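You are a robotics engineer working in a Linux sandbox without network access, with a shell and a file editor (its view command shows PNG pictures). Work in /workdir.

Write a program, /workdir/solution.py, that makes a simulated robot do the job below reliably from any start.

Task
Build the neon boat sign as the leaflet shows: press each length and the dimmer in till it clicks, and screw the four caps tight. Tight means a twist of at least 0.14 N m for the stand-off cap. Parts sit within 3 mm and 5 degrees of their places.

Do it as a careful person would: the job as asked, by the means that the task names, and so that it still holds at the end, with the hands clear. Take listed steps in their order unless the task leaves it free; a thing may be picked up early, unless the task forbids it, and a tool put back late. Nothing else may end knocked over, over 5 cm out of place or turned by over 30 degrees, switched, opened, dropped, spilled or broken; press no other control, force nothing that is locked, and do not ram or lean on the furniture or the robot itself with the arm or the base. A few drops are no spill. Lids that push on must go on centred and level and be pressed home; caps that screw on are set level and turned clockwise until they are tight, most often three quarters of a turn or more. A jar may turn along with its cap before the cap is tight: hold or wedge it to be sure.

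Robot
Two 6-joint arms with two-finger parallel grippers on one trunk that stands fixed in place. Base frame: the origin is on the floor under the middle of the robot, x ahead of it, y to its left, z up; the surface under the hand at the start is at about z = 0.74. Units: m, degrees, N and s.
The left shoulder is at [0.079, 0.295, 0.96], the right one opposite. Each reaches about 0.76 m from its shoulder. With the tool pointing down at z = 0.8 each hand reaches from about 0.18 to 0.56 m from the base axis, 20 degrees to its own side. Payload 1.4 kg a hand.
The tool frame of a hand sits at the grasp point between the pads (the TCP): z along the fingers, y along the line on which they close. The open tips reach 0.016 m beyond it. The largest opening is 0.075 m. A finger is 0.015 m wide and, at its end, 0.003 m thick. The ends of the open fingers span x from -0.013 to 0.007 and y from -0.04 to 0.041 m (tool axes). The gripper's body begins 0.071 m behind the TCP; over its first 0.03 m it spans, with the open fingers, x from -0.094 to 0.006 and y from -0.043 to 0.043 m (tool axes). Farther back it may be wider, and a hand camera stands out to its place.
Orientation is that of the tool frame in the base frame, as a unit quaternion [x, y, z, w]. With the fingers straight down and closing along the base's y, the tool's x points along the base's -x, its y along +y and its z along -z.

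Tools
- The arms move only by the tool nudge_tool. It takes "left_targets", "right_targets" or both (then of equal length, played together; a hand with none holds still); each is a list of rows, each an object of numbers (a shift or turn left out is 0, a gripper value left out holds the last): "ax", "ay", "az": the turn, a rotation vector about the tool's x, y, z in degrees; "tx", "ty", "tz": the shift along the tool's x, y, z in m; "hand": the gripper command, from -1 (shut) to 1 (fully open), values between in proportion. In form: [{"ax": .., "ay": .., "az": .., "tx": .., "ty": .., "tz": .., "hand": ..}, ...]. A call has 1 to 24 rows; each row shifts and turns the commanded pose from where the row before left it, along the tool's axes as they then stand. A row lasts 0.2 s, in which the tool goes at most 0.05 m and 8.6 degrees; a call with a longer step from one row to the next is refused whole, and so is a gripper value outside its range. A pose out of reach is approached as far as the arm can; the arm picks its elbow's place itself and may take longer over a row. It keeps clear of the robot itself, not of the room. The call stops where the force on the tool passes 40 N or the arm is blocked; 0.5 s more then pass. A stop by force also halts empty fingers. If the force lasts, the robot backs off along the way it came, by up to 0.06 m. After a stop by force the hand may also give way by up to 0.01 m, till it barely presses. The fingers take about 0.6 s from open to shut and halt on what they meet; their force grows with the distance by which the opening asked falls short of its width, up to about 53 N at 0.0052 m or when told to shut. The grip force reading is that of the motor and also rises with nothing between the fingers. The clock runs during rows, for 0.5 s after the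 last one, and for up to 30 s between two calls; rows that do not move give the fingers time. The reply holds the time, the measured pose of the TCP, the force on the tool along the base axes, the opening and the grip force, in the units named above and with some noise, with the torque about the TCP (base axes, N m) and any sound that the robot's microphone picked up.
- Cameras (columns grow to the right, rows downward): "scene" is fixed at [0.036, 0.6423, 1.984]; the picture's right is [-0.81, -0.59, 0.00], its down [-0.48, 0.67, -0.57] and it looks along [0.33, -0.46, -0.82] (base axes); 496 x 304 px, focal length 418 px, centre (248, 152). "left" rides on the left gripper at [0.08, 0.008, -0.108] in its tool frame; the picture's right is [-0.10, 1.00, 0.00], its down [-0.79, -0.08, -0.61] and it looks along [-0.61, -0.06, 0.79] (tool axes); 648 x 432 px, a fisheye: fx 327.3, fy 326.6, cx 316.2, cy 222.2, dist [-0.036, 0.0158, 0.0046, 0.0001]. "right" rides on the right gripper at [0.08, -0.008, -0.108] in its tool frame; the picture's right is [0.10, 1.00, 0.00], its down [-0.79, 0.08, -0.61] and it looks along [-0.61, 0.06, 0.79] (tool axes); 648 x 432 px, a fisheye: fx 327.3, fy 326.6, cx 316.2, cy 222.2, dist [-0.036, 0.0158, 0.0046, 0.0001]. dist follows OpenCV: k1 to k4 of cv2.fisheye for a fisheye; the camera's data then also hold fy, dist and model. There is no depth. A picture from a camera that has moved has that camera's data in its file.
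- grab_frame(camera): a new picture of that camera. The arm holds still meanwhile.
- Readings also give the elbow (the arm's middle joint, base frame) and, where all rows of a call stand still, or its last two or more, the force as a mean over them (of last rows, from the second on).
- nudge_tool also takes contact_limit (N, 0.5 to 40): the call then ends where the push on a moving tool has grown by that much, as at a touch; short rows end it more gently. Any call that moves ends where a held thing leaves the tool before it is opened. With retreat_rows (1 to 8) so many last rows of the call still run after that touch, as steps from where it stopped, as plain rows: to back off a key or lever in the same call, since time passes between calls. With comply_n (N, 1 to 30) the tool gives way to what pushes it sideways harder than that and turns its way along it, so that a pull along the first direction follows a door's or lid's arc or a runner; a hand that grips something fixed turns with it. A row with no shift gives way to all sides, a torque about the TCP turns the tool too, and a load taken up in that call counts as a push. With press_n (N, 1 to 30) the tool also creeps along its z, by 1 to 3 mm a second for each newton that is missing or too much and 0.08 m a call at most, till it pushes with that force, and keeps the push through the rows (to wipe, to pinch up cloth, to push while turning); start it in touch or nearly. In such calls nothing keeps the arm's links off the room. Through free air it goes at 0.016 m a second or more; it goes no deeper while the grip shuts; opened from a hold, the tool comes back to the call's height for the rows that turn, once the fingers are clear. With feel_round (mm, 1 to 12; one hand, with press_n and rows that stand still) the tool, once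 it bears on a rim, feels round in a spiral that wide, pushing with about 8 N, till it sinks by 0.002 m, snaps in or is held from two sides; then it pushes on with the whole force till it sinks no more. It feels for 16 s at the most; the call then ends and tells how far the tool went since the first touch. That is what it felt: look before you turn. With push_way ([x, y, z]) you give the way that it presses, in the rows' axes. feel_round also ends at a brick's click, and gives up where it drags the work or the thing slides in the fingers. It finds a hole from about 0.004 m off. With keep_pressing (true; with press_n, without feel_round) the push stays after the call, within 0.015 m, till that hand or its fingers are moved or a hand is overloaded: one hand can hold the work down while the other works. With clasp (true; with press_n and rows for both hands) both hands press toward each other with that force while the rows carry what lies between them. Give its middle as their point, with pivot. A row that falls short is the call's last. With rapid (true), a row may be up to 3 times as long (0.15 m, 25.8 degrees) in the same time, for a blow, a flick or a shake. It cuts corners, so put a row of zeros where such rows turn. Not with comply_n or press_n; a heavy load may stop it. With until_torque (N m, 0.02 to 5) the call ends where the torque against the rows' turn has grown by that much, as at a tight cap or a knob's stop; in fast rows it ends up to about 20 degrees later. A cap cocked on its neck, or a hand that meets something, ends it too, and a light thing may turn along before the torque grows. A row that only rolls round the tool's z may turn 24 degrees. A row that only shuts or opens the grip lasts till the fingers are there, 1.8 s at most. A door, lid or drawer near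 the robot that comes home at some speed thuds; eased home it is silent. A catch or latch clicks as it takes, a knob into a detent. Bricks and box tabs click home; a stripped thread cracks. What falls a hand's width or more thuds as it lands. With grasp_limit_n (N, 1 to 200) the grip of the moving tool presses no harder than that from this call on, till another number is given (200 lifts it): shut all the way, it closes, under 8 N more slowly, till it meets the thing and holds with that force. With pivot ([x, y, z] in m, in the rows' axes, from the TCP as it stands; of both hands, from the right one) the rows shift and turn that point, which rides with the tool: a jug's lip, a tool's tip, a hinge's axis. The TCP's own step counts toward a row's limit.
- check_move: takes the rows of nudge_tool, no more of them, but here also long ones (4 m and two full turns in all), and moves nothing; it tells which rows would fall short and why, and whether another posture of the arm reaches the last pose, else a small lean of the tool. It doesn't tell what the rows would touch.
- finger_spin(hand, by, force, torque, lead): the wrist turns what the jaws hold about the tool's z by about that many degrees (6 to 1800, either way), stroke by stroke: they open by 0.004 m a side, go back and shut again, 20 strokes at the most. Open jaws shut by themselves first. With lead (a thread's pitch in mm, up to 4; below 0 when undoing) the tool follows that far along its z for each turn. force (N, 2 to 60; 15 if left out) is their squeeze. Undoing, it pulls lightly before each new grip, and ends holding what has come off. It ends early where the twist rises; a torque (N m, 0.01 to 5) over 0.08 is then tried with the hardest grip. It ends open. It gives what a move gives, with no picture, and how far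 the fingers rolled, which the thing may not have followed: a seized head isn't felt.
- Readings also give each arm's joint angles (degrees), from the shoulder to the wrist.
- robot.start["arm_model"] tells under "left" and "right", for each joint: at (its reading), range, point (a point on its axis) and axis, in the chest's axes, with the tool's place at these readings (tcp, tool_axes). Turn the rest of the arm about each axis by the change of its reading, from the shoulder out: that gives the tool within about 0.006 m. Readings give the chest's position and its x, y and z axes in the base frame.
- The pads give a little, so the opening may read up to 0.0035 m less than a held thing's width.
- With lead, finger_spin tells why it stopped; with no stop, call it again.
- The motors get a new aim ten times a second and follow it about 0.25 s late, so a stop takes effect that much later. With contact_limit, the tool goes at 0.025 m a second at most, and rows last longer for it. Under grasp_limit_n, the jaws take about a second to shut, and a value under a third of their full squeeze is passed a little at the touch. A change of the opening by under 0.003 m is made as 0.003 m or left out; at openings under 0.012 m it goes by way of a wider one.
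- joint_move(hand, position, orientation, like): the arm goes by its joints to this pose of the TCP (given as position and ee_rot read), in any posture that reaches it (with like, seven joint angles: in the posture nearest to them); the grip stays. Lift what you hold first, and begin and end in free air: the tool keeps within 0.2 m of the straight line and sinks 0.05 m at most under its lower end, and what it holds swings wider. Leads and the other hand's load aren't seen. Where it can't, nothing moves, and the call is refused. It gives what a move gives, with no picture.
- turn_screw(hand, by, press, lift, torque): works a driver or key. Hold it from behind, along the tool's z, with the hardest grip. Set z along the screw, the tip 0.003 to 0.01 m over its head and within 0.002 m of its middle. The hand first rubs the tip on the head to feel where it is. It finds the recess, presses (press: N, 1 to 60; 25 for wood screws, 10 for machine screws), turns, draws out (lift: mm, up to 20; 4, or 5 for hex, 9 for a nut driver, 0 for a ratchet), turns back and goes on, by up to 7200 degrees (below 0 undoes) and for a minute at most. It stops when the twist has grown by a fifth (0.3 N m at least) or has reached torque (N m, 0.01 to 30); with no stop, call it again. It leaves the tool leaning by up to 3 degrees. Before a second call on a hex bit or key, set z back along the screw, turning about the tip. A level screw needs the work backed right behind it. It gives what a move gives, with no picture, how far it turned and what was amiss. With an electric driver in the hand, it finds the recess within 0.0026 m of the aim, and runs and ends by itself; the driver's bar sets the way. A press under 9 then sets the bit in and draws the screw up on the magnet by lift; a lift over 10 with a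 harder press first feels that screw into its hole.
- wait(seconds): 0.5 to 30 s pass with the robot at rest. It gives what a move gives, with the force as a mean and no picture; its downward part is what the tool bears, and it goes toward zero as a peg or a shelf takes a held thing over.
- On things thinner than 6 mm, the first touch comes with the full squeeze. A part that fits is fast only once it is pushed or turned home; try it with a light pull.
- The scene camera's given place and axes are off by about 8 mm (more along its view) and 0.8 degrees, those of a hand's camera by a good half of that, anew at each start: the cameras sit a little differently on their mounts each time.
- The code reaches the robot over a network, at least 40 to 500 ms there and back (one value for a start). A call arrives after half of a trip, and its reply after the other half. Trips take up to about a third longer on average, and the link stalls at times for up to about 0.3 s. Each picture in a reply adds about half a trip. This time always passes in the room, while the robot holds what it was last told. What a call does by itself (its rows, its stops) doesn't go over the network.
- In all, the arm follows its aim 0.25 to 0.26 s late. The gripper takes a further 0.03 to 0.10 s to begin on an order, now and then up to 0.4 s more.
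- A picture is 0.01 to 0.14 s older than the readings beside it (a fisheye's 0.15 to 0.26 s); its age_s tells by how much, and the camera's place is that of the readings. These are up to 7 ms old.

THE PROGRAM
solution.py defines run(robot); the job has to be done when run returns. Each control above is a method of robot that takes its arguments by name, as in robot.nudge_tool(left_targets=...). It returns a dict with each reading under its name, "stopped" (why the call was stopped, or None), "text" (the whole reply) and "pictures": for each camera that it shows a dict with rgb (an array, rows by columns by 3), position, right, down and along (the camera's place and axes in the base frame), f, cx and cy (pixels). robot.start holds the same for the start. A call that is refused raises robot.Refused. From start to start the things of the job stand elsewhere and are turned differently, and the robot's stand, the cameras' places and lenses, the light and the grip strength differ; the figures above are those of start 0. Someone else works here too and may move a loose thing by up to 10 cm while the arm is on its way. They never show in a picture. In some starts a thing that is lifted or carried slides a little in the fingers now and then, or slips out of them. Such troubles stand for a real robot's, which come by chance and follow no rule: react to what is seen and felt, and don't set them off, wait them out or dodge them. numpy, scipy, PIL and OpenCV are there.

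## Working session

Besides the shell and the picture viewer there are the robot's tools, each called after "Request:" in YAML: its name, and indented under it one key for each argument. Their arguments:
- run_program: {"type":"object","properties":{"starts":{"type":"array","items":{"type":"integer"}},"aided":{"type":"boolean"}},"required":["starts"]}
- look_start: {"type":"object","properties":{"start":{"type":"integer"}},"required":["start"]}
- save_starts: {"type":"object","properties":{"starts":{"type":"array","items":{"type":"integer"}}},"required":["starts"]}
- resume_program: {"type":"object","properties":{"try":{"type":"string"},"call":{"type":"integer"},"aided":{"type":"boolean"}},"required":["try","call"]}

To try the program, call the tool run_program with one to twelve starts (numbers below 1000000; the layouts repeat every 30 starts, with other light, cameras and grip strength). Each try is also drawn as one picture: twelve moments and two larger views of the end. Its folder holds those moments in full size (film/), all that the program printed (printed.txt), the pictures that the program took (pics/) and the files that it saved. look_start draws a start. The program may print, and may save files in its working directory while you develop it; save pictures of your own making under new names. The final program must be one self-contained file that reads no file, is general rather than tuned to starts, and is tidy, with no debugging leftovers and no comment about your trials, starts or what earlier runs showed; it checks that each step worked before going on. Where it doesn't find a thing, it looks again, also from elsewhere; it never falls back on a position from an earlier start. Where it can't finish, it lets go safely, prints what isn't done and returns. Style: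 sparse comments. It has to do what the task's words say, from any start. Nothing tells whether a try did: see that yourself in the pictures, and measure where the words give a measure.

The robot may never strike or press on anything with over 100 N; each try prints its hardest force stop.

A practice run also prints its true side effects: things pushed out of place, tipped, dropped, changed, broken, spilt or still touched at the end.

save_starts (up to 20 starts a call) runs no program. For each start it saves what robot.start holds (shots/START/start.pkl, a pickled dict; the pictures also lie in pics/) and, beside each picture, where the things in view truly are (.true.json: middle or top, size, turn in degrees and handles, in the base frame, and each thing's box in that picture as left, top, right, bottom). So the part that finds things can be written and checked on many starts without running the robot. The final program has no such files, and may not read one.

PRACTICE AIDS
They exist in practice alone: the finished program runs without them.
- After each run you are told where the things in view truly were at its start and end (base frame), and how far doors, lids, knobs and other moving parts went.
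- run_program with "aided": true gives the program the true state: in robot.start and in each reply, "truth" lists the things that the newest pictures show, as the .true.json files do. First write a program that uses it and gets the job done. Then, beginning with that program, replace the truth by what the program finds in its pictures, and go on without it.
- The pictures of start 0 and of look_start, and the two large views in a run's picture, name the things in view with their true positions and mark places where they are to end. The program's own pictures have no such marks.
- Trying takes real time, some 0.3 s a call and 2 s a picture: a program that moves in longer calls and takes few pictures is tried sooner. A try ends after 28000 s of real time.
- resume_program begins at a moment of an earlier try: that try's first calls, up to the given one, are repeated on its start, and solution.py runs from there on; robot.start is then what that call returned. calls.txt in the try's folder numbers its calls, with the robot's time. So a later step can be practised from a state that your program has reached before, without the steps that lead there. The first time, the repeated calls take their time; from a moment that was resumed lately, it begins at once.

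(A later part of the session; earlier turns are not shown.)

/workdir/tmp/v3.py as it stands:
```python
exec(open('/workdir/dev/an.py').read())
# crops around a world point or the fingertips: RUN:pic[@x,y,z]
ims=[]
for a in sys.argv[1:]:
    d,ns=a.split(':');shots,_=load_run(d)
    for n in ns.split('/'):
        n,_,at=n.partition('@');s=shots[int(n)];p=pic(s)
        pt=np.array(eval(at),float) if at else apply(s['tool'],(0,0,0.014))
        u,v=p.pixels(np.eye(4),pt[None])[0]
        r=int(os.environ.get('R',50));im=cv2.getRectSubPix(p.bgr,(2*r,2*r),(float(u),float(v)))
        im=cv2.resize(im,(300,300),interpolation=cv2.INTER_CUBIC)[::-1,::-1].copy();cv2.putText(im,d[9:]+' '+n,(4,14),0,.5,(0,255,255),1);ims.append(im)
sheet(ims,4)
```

View /workdir/tmp/m.png

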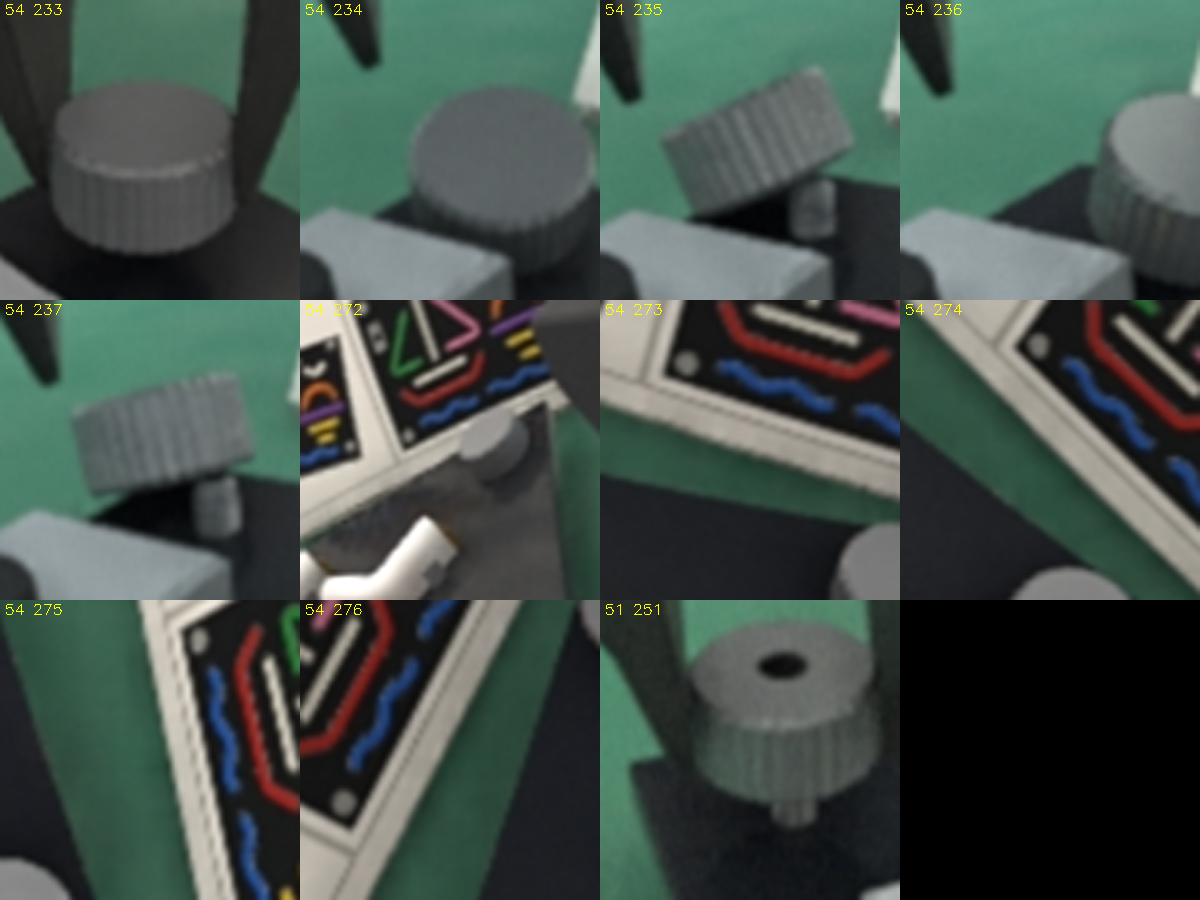

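```bash
cd /workdir; sed -n 136,330p src/30_vision.py
```

```text
def variances(spreads):
    return np.diag(np.r_[spreads[:3], np.radians(spreads[3:])] ** 2)


class Fit:
    """Refines a pose on measured edges. The guess is trusted as far as the spreads (m, degrees, or a covariance) about
    the pivot say. Glare may move all edges outward alike, by about the swell (px)."""

    def __init__(self, measure, guess, spreads, reaches, pivot=(0, 0, 0), start=None, swell=0.001):
        prior = np.eye(7) / swell ** 2
        prior[:6, :6] = np.linalg.inv(spreads if np.ndim(spreads) == 2 else variances(spreads))
        about = pose(None, pivot)
        self.pose = guess if start is None else start
        for reach in reaches:
            points, across, offset, size, found, visible, trust = (np.concatenate(c) for c in zip(*measure(self.pose, reach)))
            jac = (np.c_[across, np.cross(points - pivot, across), size] / size[:, None])[found]
            away, step = np.r_[untwist(inv(guess @ about) @ self.pose @ about), 0], np.zeros(7)
            for scale in (reach, reach / 2, reach / 4, reach / 4):
                weight = trust[found] / (1 + ((offset[found] - jac @ step) / scale) ** 2) ** 2
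                information = jac.T @ (jac * weight[:, None])
                step = np.linalg.solve(information + prior, jac.T @ (weight * offset[found]) - prior @ away)
            self.pose = self.pose @ about @ twist(step[:6]) @ inv(about)
        miss = np.full(len(offset), 9.0)
        miss[found] = abs(offset[found] - jac @ step)
        self.count, self.visible = int((miss < 1.2).sum()), int((visible | found).sum())
        self.share = self.count / max(self.visible, 1)
        self.misfit = np.mean(np.minimum(miss[visible | found], 2) ** 2) if self.visible else 4.0
        self.information, self.covariance = information[:6, :6], np.linalg.inv(information + prior)[:6, :6]
        self.swell=step[6] #dbg
        self.surprise = (away + step) @ prior @ (away + step)


def outline_in(picture, frame, shape):
    eye = apply(inv(frame), picture.camera[:3, 3])
    if shape.name in TOPS and not is_raised(frame):  # its sides take on the table's colour, so only its top stands out
        rim, along = TOPS[shape.name]
        return rim, unit(np.cross(along, eye - rim)), np.select([rim[:, 0] < -0.0245, rim[:, 0] > 0.0245], [1, 2])
    return shape.outline(eye)


def shape_edges(picture, frame, shape, reach, clear=None):
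    to_camera = inv(picture.camera) @ frame
    points, across, _ = outline_in(picture, frame, shape)
    clear = picture.clear if clear is None else clear
    colour, shade = (shape.colour, 0.45) if is_raised(frame) else ('lit' if shape.name == 'dimmer' else shape.colour, 0.7)
    found = measure_edges(picture, to_camera, points, across, reach, picture.mask(colour, shade), clear)
    return points, across, *found, np.ones(len(points))


def fit_shape(pictures, shape, guess, spreads, reaches, pivot=(0, 0, 0), start=None):
    return Fit(lambda frame, reach: [shape_edges(p, frame, shape, reach) for p in pictures],
               guess, spreads, reaches, pivot, start, 0.5)


def fit_mount(hand, pictures):
    """Finds the camera's true place on the hand from the outline of the fingers."""
    def outline(picture):
        points, across = [], []
        for corners, side in zip(FINGER_CORNERS, (SIDE[hand], -SIDE[hand])):
            c = finger(corners, side, picture.opening)
            for a, b, count, ends in ((0, 1, 2, 0.3), (1, 2, 7, 0.1), (2, 3, 10, 0.12), (5, 4, 14, 0.08)):
                at = c[a] + np.linspace(ends, 1 - ends, count)[:, None] * (c[b] - c[a])
                points.append(at)
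                across.append(side * unit(np.cross(c[b] - c[a], at - eye)))
        return np.concatenate(points), np.concatenate(across)

    def backdrop(picture):
        return picture.mask('table') + picture.mask('floor') * (picture.hsv[..., 2] > 80)

    def measure(to_camera, reach):
        for p, (points, across) in zip(pictures, outlines):
            found = measure_edges(p, to_camera, points, across, reach, 1 - backdrop(p), np.ones_like(p.clear))
            yield points, across, *found, np.ones(len(points))

    eye, nominal = MOUNT[hand][:3, 3], inv(MOUNT[hand])
    outlines = [outline(p) for p in pictures]
    sideways = np.arange(-10.5, 11, 1.5)
    shifts, score = grid(sideways, sideways, np.arange(-24, 25, 3)) @ nominal[:3, :3] * MM, 0
    for p, (points, across) in zip(pictures, outlines):
        outer, inner = (sample(backdrop(p), p.project(apply(nominal, points + side * across + shifts[:, None])))
                        for side in (MM, -MM))
        score = score + (outer - inner).sum(1)
    fit = Fit(measure, nominal, (0.006,) * 3 + (0.35,) * 3, (6, 4, 3, 3), eye,
              nominal @ pose(None, shifts[score.argmax()]))
    log('mount',hand,fit.count,fit.share,np.sqrt(np.diag(fit.covariance))*S6,untwist(fit.pose@MOUNT[hand])*S6) #dbg
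    return inv(fit.pose) if fit.count > 80 else None


# ---------------------------------------------------------------- seeing the board

def printed_lines(places):
    lines = [apply(p.seat, p.shape.line[1:-1]) * (1, 1, 0) for p in places if p.state == 'empty' and p.shape.width < 0.013]
    lines = [resample(line, 0.005) for line in lines] or [np.zeros((2, 3))]
    return np.concatenate(lines), np.concatenate([tangents(line) for line in lines])


def board_rim():
    t = np.linspace(-0.95, 0.95, 30)
    sides = [(np.c_[t, t * 0 + s], (0, s, 0)) for s in (1, -1)] + [(np.c_[t * 0 + s, t], (s, 0, 0)) for s in (1, -1)]
    points = np.concatenate([at * (BOARD_HALF - 0.0005) for at, _ in sides])
    return np.c_[points, np.zeros(len(points))], np.repeat([out for _, out in sides], len(t), 0).astype(float)


def covered(picture, solids):
    """The picture's clear pixels, less those behind the given (pose, shape) pairs."""
    clear = picture.clear.astype(np.uint8)
    for frame, shape in solids:
        rings = picture.pixels(frame, shape.rings).astype(np.int32)
        for pair in zip(rings, rings[1:]):
            cv2.fillConvexPoly(clear, cv2.convexHull(np.concatenate(pair)), 0)
    return cv2.erode(clear, disc(2)).astype(np.float32)


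def fit_board(picture, places, guess, spreads, reaches, held=(), start=None):
    lines, along = printed_lines(places)
    rim, outward = board_rim()
    solids = [(p.seat, p.shape) for p in places if p.state == 'seated' and p.shape.width < 0.013]
    solids += [(p.seat, STUD) for p in places if p.state == 'empty' and p.shape.name == 'cap']
    cores = np.concatenate([apply(seat, shape.core) for seat, shape in solids] + [np.zeros((0, 3))])
    clear = covered(picture, held)
    bare = covered(picture, [*held, *[(guess @ p.seat, p.shape) for p in places if p.state != 'empty']])

    def measure(frame, reach):
        to_camera = inv(picture.camera) @ frame
        eye = inv(to_camera)[:3, 3]
        across = unit(np.cross(along, lines - eye))
        widths = 0.003 * abs(np.sum(across * np.cross(UP, along), 1))
        yield lines, across, *measure_lines(picture, to_camera, lines, across, reach, widths, bare), np.full(len(lines), 2.0)
        far = np.sum((eye - rim) * outward, 1) < 0
        across = unit(np.cross(np.cross(UP, outward), eye - rim))[far]
        offset, size, found, visible = measure_edges(picture, to_camera, rim[far], across, reach, 1 - picture.mask('table'), bare)
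        yield rim[far], across, offset, size, found, visible & (eye[2] > 0.3 * norm(eye - rim[far])), np.full(far.sum(), 0.4)
        for seat, shape in solids:
            points, across, offset, size, found, visible, trust = shape_edges(picture, frame @ seat, shape, reach, clear)
            points, across = apply(seat, points), across @ seat[:3, :3].T
            free, mirrored = in_view(eye, points + 0.0015 * across, cores), across[:, 2] < -0.5
            yield points, across, offset, size, found & free, visible & free & ~mirrored, trust * (1.0 if shape is STUD else 0.4)

    return Fit(measure, guess, spreads, reaches, apply(inv(guess), picture.tool[:3, 3]), start)


def best_match(image, anchors, patterns, weights):
    """Lays each pattern of weighted points (in cells) at each anchor; gives the best score and anchor of each."""
    flat = np.array([1, image.shape[1]])
    anchors, patterns = np.rint(anchors).astype(int), np.rint(patterns).astype(int)
    scores = np.array([image.take((anchors @ flat)[:, None] + p, mode='clip') @ np.float32(weights) for p in patterns @ flat])
    return scores.max(1), anchors[scores.argmax(1)]


def spun(points, yaws):
    return apply(pose(turn(2, np.asarray(yaws, float))), points)[..., :2]


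def align_board(picture, places, guess):
    """Slides, turns and scales the pattern of lines and parts till it lies on the picture."""
    step, half = 0.002, np.array([0.28, 0.24])
    at = picture.pixels(guess, plane_points(half, step))
    light = cv2.morphologyEx(sample(picture.hsv[..., 2], at), cv2.MORPH_TOPHAT, disc(5))
    image = cv2.GaussianBlur(np.minimum(light, 30) * sample(picture.clear, at), (0, 0), 1.3)
    points = np.concatenate([apply(p.seat, p.shape.line[::2]) for p in places])
    scales, yaws = grid(np.arange(0.88, 1.13, 0.04), np.arange(-6, 7, 2)).T
    scores, cells = best_match(image, half / step + grid(*[np.arange(-24, 25, 2)] * 2),
                               spun(points, yaws) * scales[:, None, None] / step, np.ones(len(points)))
    best, eye = scores.argmax(), apply(inv(guess), picture.camera[:3, 3])
    return guess @ pose(turn(2, yaws[best]), eye + (np.r_[cells[best] * step - half, 0] - eye) / scales[best])


def find_board_near(picture, places, guesses):
    fits = [fit_board(picture, places, align_board(picture, places, g), (0.03,) * 3 + (5,) * 3, (10, 8, 6, 4, 3, 3))
            for g in guesses]
    best = max(fits, key=lambda f: f.count)
    return best if best.count > 90 and best.share > 0.6 else None


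def search_board(picture, places):
    """Looks for the board anywhere on the table; gives its fit or None."""
    step, half, middle = 0.012, np.array([0.48, 0.66]), flat_pose(0.45, 0, BOARD_Z, 0)
    at = picture.pixels(middle, plane_points(half, step))
    dark = ((picture.hsv[..., 2] < 85) & (picture.mask('table') + picture.mask('floor') == 0)).astype(np.float32)
    image = sample(cv2.blur((dark - picture.mask('table')) * picture.clear, (7, 7)), at)
    points, yaws = plane_points((0.21, 0.165), 0.03).reshape(-1, 3), np.arange(0, 180, 5)
    outside = (abs(points[:, :2]) - BOARD_HALF).max(1)
    scores, cells = best_match(image, grid(np.arange(20, 61), np.arange(20, 91)), spun(points, yaws) / step,
                               -np.sign(outside.round(3)))
    crosswise = abs((yaws - yaws[scores.argmax()]) % 180 - 90) < 45
    for best in (scores.argmax(), np.where(crosswise, scores, -np.inf).argmax()):
        fit = find_board_near(picture, places, [middle @ flat_pose(*cells[best] * step - half, 0, yaws[best] + about)
                                                for about in (0, 180)])
        if fit:
            return fit
    return None


# ---------------------------------------------------------------- seeing the parts
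```

```bash
cd /workdir; sed -n 330,461p src/30_vision.py; R=110 python3 tmp/v3.py "032_start54:238@.519,.026,.783/239@.519,.026,.783/240@.519,.026,.783/244@.519,.026,.783"; ls runs/032_start54/film | tail -4
```

```text
TABLE = flat_pose(0.5, 0, TABLE_Z, 0)
TABLE_HALF, CELL = (0.42, 0.84), 0.003
STRAY_Z = BOARD_Z + 0.007
WIDE = (16, 10, 6, 4, 3)


class Thing:
    """A loose part: from how far away it was seen, the places that it does not fit, and how often it has been moved."""

    def __init__(self, shape, frame, distance=0.6):
        self.shape, self.pose, self.distance = shape, settled(frame), distance
        self.foot_known, self.misfits, self.carries = False, [], 0


def is_raised(frame):
    return frame[2, 3] > TABLE_Z + 0.012


def settled(frame):
    return frame if is_raised(frame) else flat_pose(*frame[:2, 3], TABLE_Z, yaw_of(frame))


@functools.cache
def pattern(shape):
    """Points on a part (weight 1) and around it (negative), from the middle of its line, for a number of yaws."""
    points = plane_points((shape.radius + 0.012,) * 2, 0.002).reshape(-1, 3)
    away = norm(points[:, None] - shape.line).min(1) - shape.width / 2
    if shape.width > 0.025:
        away = np.maximum(away, abs(points[:, 0]) - shape.line[-1, 0])
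    inside, around = points[away < -0.001][::5], points[abs(away - 0.009) < 0.002][::5]
    anchor = shape.line[len(shape.line) // 2]
    yaws = np.arange(0, 1 if len(shape.line) == 1 else 360 // len(shape.turns), 7.5)
    return (yaws, spun(anchor[None], yaws)[:, 0], spun(np.r_[inside, around] - anchor, yaws) / CELL,
            np.r_[np.ones(len(inside)), np.full(len(around), -0.5)])


def fit_resting(picture, shape, guess, reaches=(8, 5, 3, 3)):
    """Fits a loose part in each way that it may rest: on its foot, or, if straight, on either side."""
    shape, height = shape.upright, 0.001 + 0.007 * norm(guess[:3, 3] - picture.camera[:3, 3])
    spreads = (0.02, 0.02, 0.006, 8, 8, 20) if is_raised(guess) else (0.02, 0.02, height, 0.3, 0.3, 20)
    ways = [(shape, guess)]
    if shape.on_side:
        ways += [(shape.on_side, guess @ pose(turn(2, half))) for half in (0, 180)]
    return [(s, fit_shape([picture], s, g, spreads, reaches)) for s, g in ways]


def likeliest(ways, expected=None):
    return min(ways, key=lambda way: way[1].misfit * (0.55 if way[0] is expected else 1))


def shows_crease(picture, shape, frame):
    """Whether a length on its side has the sharp edge of its foot where this pose puts it."""
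    to_camera, edge = inv(picture.camera) @ frame, shape.line[1:-1] + (0, 0.0075, 0.012)
    across = unit(np.cross(inv(to_camera)[:3, 3] - edge, (1, 0, 0)))
    light = np.median(sample(picture.rgb.sum(-1), profiles(picture, to_camera, edge, across, 3)[0]), 0)
    log('  crease %.2f'%np.log(light[:-6] / light[6:]).max()) #dbg
    return (light[:-6] / light[6:]).max() > 1.25


def top_view(picture, height):
    """Where the cells of the table top lie in the picture, and which of them it shows well."""
    points = apply(shifted(TABLE, height * UP), plane_points(TABLE_HALF, CELL))
    at = picture.pixels(np.eye(4), points)
    rays = picture.camera[:3, 3] - points
    distance = norm(rays)
    return at, sample(picture.clear, at) * (distance < 0.6) * (rays[..., 2] > 0.4 * distance)


def tint(shape):
    return 'grey' if shape.colour in ('white', 'steel') else shape.colour


def find_parts(picture, shapes, skip, level=TABLE_Z):
    """The parts that the picture shows whole at this level, outside the cells to be skipped."""
    at, clear = top_view(picture, level - TABLE_Z + 0.008)
    things = []
    for colour in sorted({tint(s) for s in shapes}):
        kinds = [s for s in shapes if tint(s) == colour]
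        member = sample(picture.mask(colour), at) * clear * ~skip
        table = sample(picture.mask('table') if level == TABLE_Z else 1 - picture.mask(colour), at) * clear
        image = np.float32(member - table)
        blobs = cv2.morphologyEx(np.uint8(member > 0.5), cv2.MORPH_OPEN, np.ones((2, 2), np.uint8))
        count, labels, boxes, _ = cv2.connectedComponentsWithStats(blobs)
        for label in range(1, count):
            x, y, w, h, area = boxes[label]
            if area > 1500 or table[max(y - 3, 0):y + h + 3, max(x - 3, 0):x + w + 3].sum() < 2 * (w + h):
                continue
            blob = cv2.dilate(np.uint8(labels[y:y + h, x:x + w] == label), disc(1))
            cells = np.argwhere(blob)[:, ::-1] + (x, y)
            for _ in range(3):
                thing = (image[cells[:, 1], cells[:, 0]] > 0.5).sum() > 20 and match_blob(picture, kinds, image, cells, level)
                if not thing:
                    break
                things.append(thing)
                line = apply(inv(TABLE) @ thing.pose, thing.shape.line)[:, :2]
                cells = cells[norm(cells[:, None] * CELL - TABLE_HALF - line).min(1) > thing.shape.width / 2 + 0.012]
    return things


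def match_blob(picture, kinds, image, cells, level):
    """Explains a blob, or a piece of it, by the kind of part that fits best."""
    matches = []
    for shape in kinds:
        yaws, anchors, points, weights = pattern(shape)
        scores, at = best_match(image, cells[::1 + len(cells) // 150], points, weights)
        best = scores.argmax()
        if scores[best] > 0.55 * abs(weights).sum():
            x, y = TABLE[:2, 3] + at[best] * CELL - TABLE_HALF - anchors[best]
            matches.append((scores[best], shape, flat_pose(x, y, level, yaws[best])))
    for _, shape, guess in sorted(matches, key=lambda m: -m[0])[:2]:
        shape, fit = likeliest(fit_resting(picture, shape, guess))
        if abs(fit.pose[2, 3] - level) < (0.016 if is_raised(guess) else 0.009) and is_whole(picture, shape, fit.pose):
            return Thing(shape, fit.pose, norm(fit.pose[:3, 3] - picture.camera[:3, 3]))
    return None


def is_whole(picture, shape, frame):
    """Whether the part's outline shows all round; on the open table, at both its ends too."""
    _, _, offset, _, found, _, _ = shape_edges(picture, frame, shape, 3)
    good, end = found & (abs(offset) < 1.5), outline_in(picture, frame, shape)[2]
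    if is_raised(frame):
        return good.mean() > 0.6
    return good.mean() > (0.87 if shape.name == 'cap' else 0.7) and all(good[end == e].sum() >= 0.55 * (end == e).sum() for e in (1, 2))


def coverage(picture, shape, frame):
    """Along a part at this pose: how many points the picture shows, and how many of them in the part's colour."""
    points = shape.rings[-1] * (0.6, 0.6, 1) if shape.name == 'cap' else shape.line + 0.013 * UP
    at = picture.pixels(frame, points[None])
    clear = sample(picture.clear, at) > 0.9
    return np.array([clear.sum(), (sample(picture.mask(tint(shape)), at)[clear] > 0.5).sum()])
08_1030s.png
09_1339s.png
10_1648s.png
11_2024s.png
```

View /workdir/tmp/m.png

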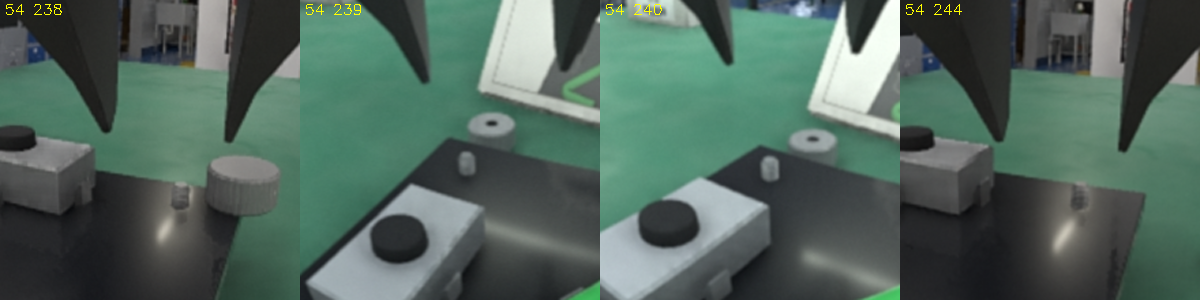

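```bash
cd /workdir; cat src/50_bench.py
```

```text
# ---------------------------------------------------------------- the bench: what lies where, and where there is room


def hand_points():
    """Points along a finger's edges, and points on the rest of the hand."""
    front, back = FINGER_RINGS[:3, 1], FINGER_RINGS[:3, 2]
    rails = [*FINGER_RINGS[:3].swapaxes(0, 1), (2 * front + back) / 3, (front + 2 * back) / 3]
    edges = np.concatenate([resample(rail[i:i + 2], step) for rail in rails for i, step in ((0, 0.003), (1, 0.007))])
    body = [grid(np.linspace(-0.094, 0.008, 7), np.linspace(-0.045, 0.045, 6), (-0.071, -0.105)),
            grid(np.linspace(-0.052, 0.008, 4), (-0.04, 0.04), (-0.05,)),
            grid((-0.085, -0.005), (-0.04, 0.04), (-0.14, -0.2)),
            grid((0.03, 0.05), (-0.01, 0.01), (-0.11,))]
    return edges, np.concatenate(body)


FINGER_POINTS, BODY_POINTS = hand_points()
CAMERA_POINTS = grid((-0.015, 0.015), (-0.015, 0.015), (-0.026, 0.002))
KNOB = turn(2, np.arange(0, 360, 30)) @ (0.009, 0, 0.022)


def fingers(opening):
    return np.concatenate([finger(FINGER_POINTS, side, opening) for side in (1, -1)])


@functools.cache
def fixtures(place):
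    """Footprints, in the part's frame, of the clips, stops or stud at a place."""
    shape = place.shape
    if shape.name == 'cap':
        return [grid((-0.003, 0.003), (-0.003, 0.003), (0,))]
    line, along = shape.line, tangents(shape.line)
    spots = [(line[0] - 0.002 * along[0], along[0], 0.001, 0.004), (line[-1] + 0.002 * along[-1], along[-1], 0.001, 0.004)]
    for clip in place.clips:
        way = along[norm(line[:, :2] - clip).argmin()]
        spots += [(np.r_[clip, 0] + side * (shape.width / 2 + 0.0018) * np.cross(UP, way), way, 0.004, 0.0012) for side in (1, -1)]
    return [at + grid((-long, long), (-wide, wide)) @ np.array([way, np.cross(UP, way)]) for at, way, long, wide in spots]


class Relief:
    """The heights of all that stands on the table, a millimetre to the cell."""

    def __init__(self, bench, without=None):
        self.fine = cv2.resize(bench.clutter(), None, fx=3, fy=3, interpolation=cv2.INTER_NEAREST)
        layers = [(BOARD_Z, self.cells(apply(bench.board, grid(*np.outer(BOARD_HALF, (-1, 1)), (0,)))))]
        solids = [(t.pose, t.shape) for t in bench.things if t is not without]
        for place in bench.places:
            seat = bench.board @ place.seat
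            layers += [(BOARD_Z + CLIP_HEIGHT, outline) for outline in self.cells(apply(seat, fixtures(place)))]
            solids += [(seat, place.shape)] * (place.state != 'empty')
        for frame, shape in solids:
            rings = apply(frame, shape.rings)
            top, cells = rings[..., 2].max(), self.cells(rings)
            layers += [(top, pair) for pair in np.concatenate([cells[:-1], cells[1:]], 1)]
            if shape.name == 'dimmer':
                layers.append((apply(frame, KNOB)[:, 2].max(), self.cells(apply(frame, KNOB))))
        for top, outline in sorted(layers, key=lambda layer: layer[0]):
            cv2.fillConvexPoly(self.fine, cv2.convexHull(outline), float(top))
        self.fine = cv2.dilate(self.fine, np.ones((3, 3), np.uint8))
        self.coarse = cv2.dilate(self.fine, np.ones((19, 19), np.uint8))

    def cells(self, points):
        cells = np.rint((points[..., :2] - (TABLE[:2, 3] - TABLE_HALF)) / MM + 1).astype(np.int32)
        return np.clip(cells, 0, np.array(self.fine.shape[::-1], np.int32) - 1)

    def room_below(self, layer, points):
        cells = self.cells(points)
        return (points[..., 2] - layer[cells[..., 1], cells[..., 0]]).min(-1)

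    def clearance(self, arm, tools, opening):
        """How far the hand could sink from each pose; negative where it would touch something."""
        if tools.ndim > 2 and len(tools) > 400:
            return np.concatenate([self.clearance(arm, some, opening) for some in np.array_split(tools, len(tools) // 200)])
        body = apply(tools, np.r_[BODY_POINTS, apply(arm.mount, CAMERA_POINTS)])
        tips = apply(tools, fingers(opening))
        return np.minimum(self.room_below(self.fine, tips), self.room_below(self.coarse, body) - 0.005)


class Bench:
    def __init__(self, calibration):
        self.calibration, self.places, self.things = calibration, make_places(), []
        self.cells = apply(TABLE, plane_points(TABLE_HALF, CELL))
        self.bare, self.open, self.pale = (np.zeros(self.cells.shape[:2], bool) for _ in range(3))

    @property
    def board(self):
        return self.calibration.board

    def off_board(self, points):
        return (abs(apply(inv(self.board), points)[..., :2]) - BOARD_HALF).max(-1)

    def hidden(self, eyes, thing):
        """The share of a part on the table that the board hides from each eye."""
        points = apply(thing.pose, thing.shape.points[::11])
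        rays = eyes[:, None] - points
        crossings = points + rays * ((BOARD_Z - points[:, 2]) / rays[..., 2].clip(0.01))[..., None]
        return (self.off_board(crossings) < 0.005).mean(1) * (not is_raised(thing.pose))

    def past_board(self, picture, thing):
        """The picture, less the board if that may hide some of the part."""
        rest = copy.copy(picture)
        if self.hidden(picture.camera[None, :3, 3], thing).any():
            rim = picture.pixels(self.board, board_rim()[0]).astype(np.int32)
            rest.clear = cv2.fillConvexPoly(picture.clear.copy(), cv2.convexHull(rim), 0)
        return rest

    def is_on_table(self, points):
        cells = np.rint((points[..., :2] - TABLE[:2, 3] + TABLE_HALF) / CELL).astype(int)
        table = (self.bare | self.near_things(0.015)) & (self.off_board(self.cells) > 0)
        return table[cells[..., 1].clip(0, len(table) - 1), cells[..., 0].clip(0, table.shape[1] - 1)].mean() > 0.95

    def near(self, things, radius):
        near = np.zeros(self.bare.shape, np.uint8)
        for thing in things:
            line = np.rint((apply(inv(TABLE) @ thing.pose, thing.shape.line)[:, :2] + TABLE_HALF) / CELL).astype(np.int32)
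            cv2.polylines(near, [np.r_[line, line[-1:]]], False, 1, int((2 * radius + thing.shape.width) / CELL))
        return near > 0

    def near_things(self, radius, without=None):
        return self.near([thing for thing in self.things if thing is not without], radius)

    def remove(self, thing):
        self.bare = self.bare | self.near_things(0.008) & ~self.near_things(0.008, thing)
        self.open = self.open | self.near_things(0.02) & ~self.near_things(0.02, thing)
        self.things = [t for t in self.things if t is not thing]

    def without(self, thing):
        bench = copy.copy(self)
        bench.remove(thing)
        return bench

    def forget(self, thing):
        self.bare &= ~self.near([thing], 0.003)
        self.things.remove(thing)

    def note(self, picture, stray=None):
        """Takes in what a picture shows of the table and of the parts on it, and of a stray part on the board."""
        at, clear = top_view(picture, 0)
        bare, floor, pale = (sample(picture.mask(colour), at) * clear > 0.9 for colour in ('table', 'floor', 'grey'))
        self.bare, self.open, self.pale = self.bare | bare, self.open | bare | floor, self.pale | pale
        for thing in [t for t in self.things if is_gone(picture, t)]:
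            self.remove(thing)
        found = find_parts(picture, list({p.shape: 0 for p in self.places}), self.off_board(self.cells) < 0.003)
        if stray and not any(t.shape.upright is stray and self.off_board(t.pose[:3, 3]) < 0.04 for t in found):
            found += self.strays(picture, stray)
        for new in found:
            same = [t for t in self.things if apart(t, new) < 0.011]
            if all(new.distance < t.distance + 0.03 for t in same):
                new.misfits, new.carries = [place for t in same for place in t.misfits], sum(t.carries for t in same)
                self.things = [t for t in self.things if t not in same] + [new]

    def strays(self, picture, shape):
        """Parts of a kind that lie about on the board. One that has fallen into its place is noted as loose there."""
        def share_over(thing, place):
            line = apply(inv(self.board @ place.seat) @ thing.pose, thing.shape.line)
            return np.mean(norm((line[:, None] - place.shape.line)[..., :2]).min(1) < (0.005 if place.state == 'empty' else 0.009))

        filled = [p for p in self.places if p.state != 'empty' and tint(p.shape) == tint(shape)]
        picture.clear = covered(picture, [(self.board @ p.seat, p.shape) for p in filled])
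        found = find_parts(picture, [shape], self.off_board(self.cells) > 0.03, STRAY_Z)
        found = [t for t in found if self.off_board(t.pose[:3, 3]) < 0.005 and all(share_over(t, p) < 0.5 for p in filled)]
        for thing, place in itertools.product(found, self.places):
            if place.state == 'empty' and place.shape is thing.shape and thing in found and share_over(thing, place) == 1:
                place.state = 'loose'
                found.remove(thing)
        return found

    def clutter(self):
        """Heights for what is neither table nor part: small things are low, large ones may be tall."""
        unknown = np.uint8(~self.open & ~self.near_things(0.02) & (self.off_board(self.cells) > 0.035))
        unknown &= cv2.dilate(np.uint8(self.pale & ~self.open), disc(10))
        large = cv2.dilate(cv2.morphologyEx(unknown, cv2.MORPH_OPEN, disc(8)), disc(8)) & unknown & (self.cells[..., 0] > 0.55)
        return np.float32(TABLE_Z + 0.02 * cv2.morphologyEx(unknown, cv2.MORPH_OPEN, disc(1)) + 0.25 * large)

    def free_spots(self, shape, thing=None):
        """Poses on the table with room around the part, and a cost for those with little."""
        free = (self.bare | self.near_things(0.006)) & ~self.near_things(0.003, thing) & (self.off_board(self.cells) > 0)
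        room = cv2.distanceTransform(cv2.morphologyEx(np.uint8(free), cv2.MORPH_CLOSE, disc(1)), cv2.DIST_L2, 3) * CELL
        cells = np.argwhere(room[::8, ::8] > 0.02)[:, ::-1] * 8
        yaws = [0] if shape.name == 'cap' else np.arange(0, 360, 30)
        at, yaw = np.repeat(cells * CELL - TABLE_HALF, len(yaws), 0), np.tile(yaws, len(cells))
        local = flat_pose(*at.T, 0, yaw)
        line = np.rint((apply(local, shape.line)[..., :2] + TABLE_HALF) / CELL).astype(int)
        least = room[line[..., 1].clip(0, room.shape[0] - 1), line[..., 0].clip(0, room.shape[1] - 1)].min(1) - shape.width / 2
        keep = (least > (0.021 if shape is not shape.upright else 0.016)) & (local[:, 0, 3] + TABLE[0, 3] < 0.68)
        return TABLE @ local[keep], (0.05 - least[keep]).clip(0) ** 2 * 1200


def is_gone(picture, thing):
    at = picture.pixels(thing.pose, thing.shape.line[None] + 0.008 * UP)
    near = norm(thing.pose[:3, 3] - picture.camera[:3, 3]) < max(thing.distance + 0.05, 0.3)
    return near and (sample(cv2.erode(picture.mask('table'), disc(4)) * picture.clear, at) > 0.9).mean() > 0.4


def apart(a, b):
    return norm(apply(a.pose, a.shape.line)[:, None] - apply(b.pose, b.shape.line)).min()
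```

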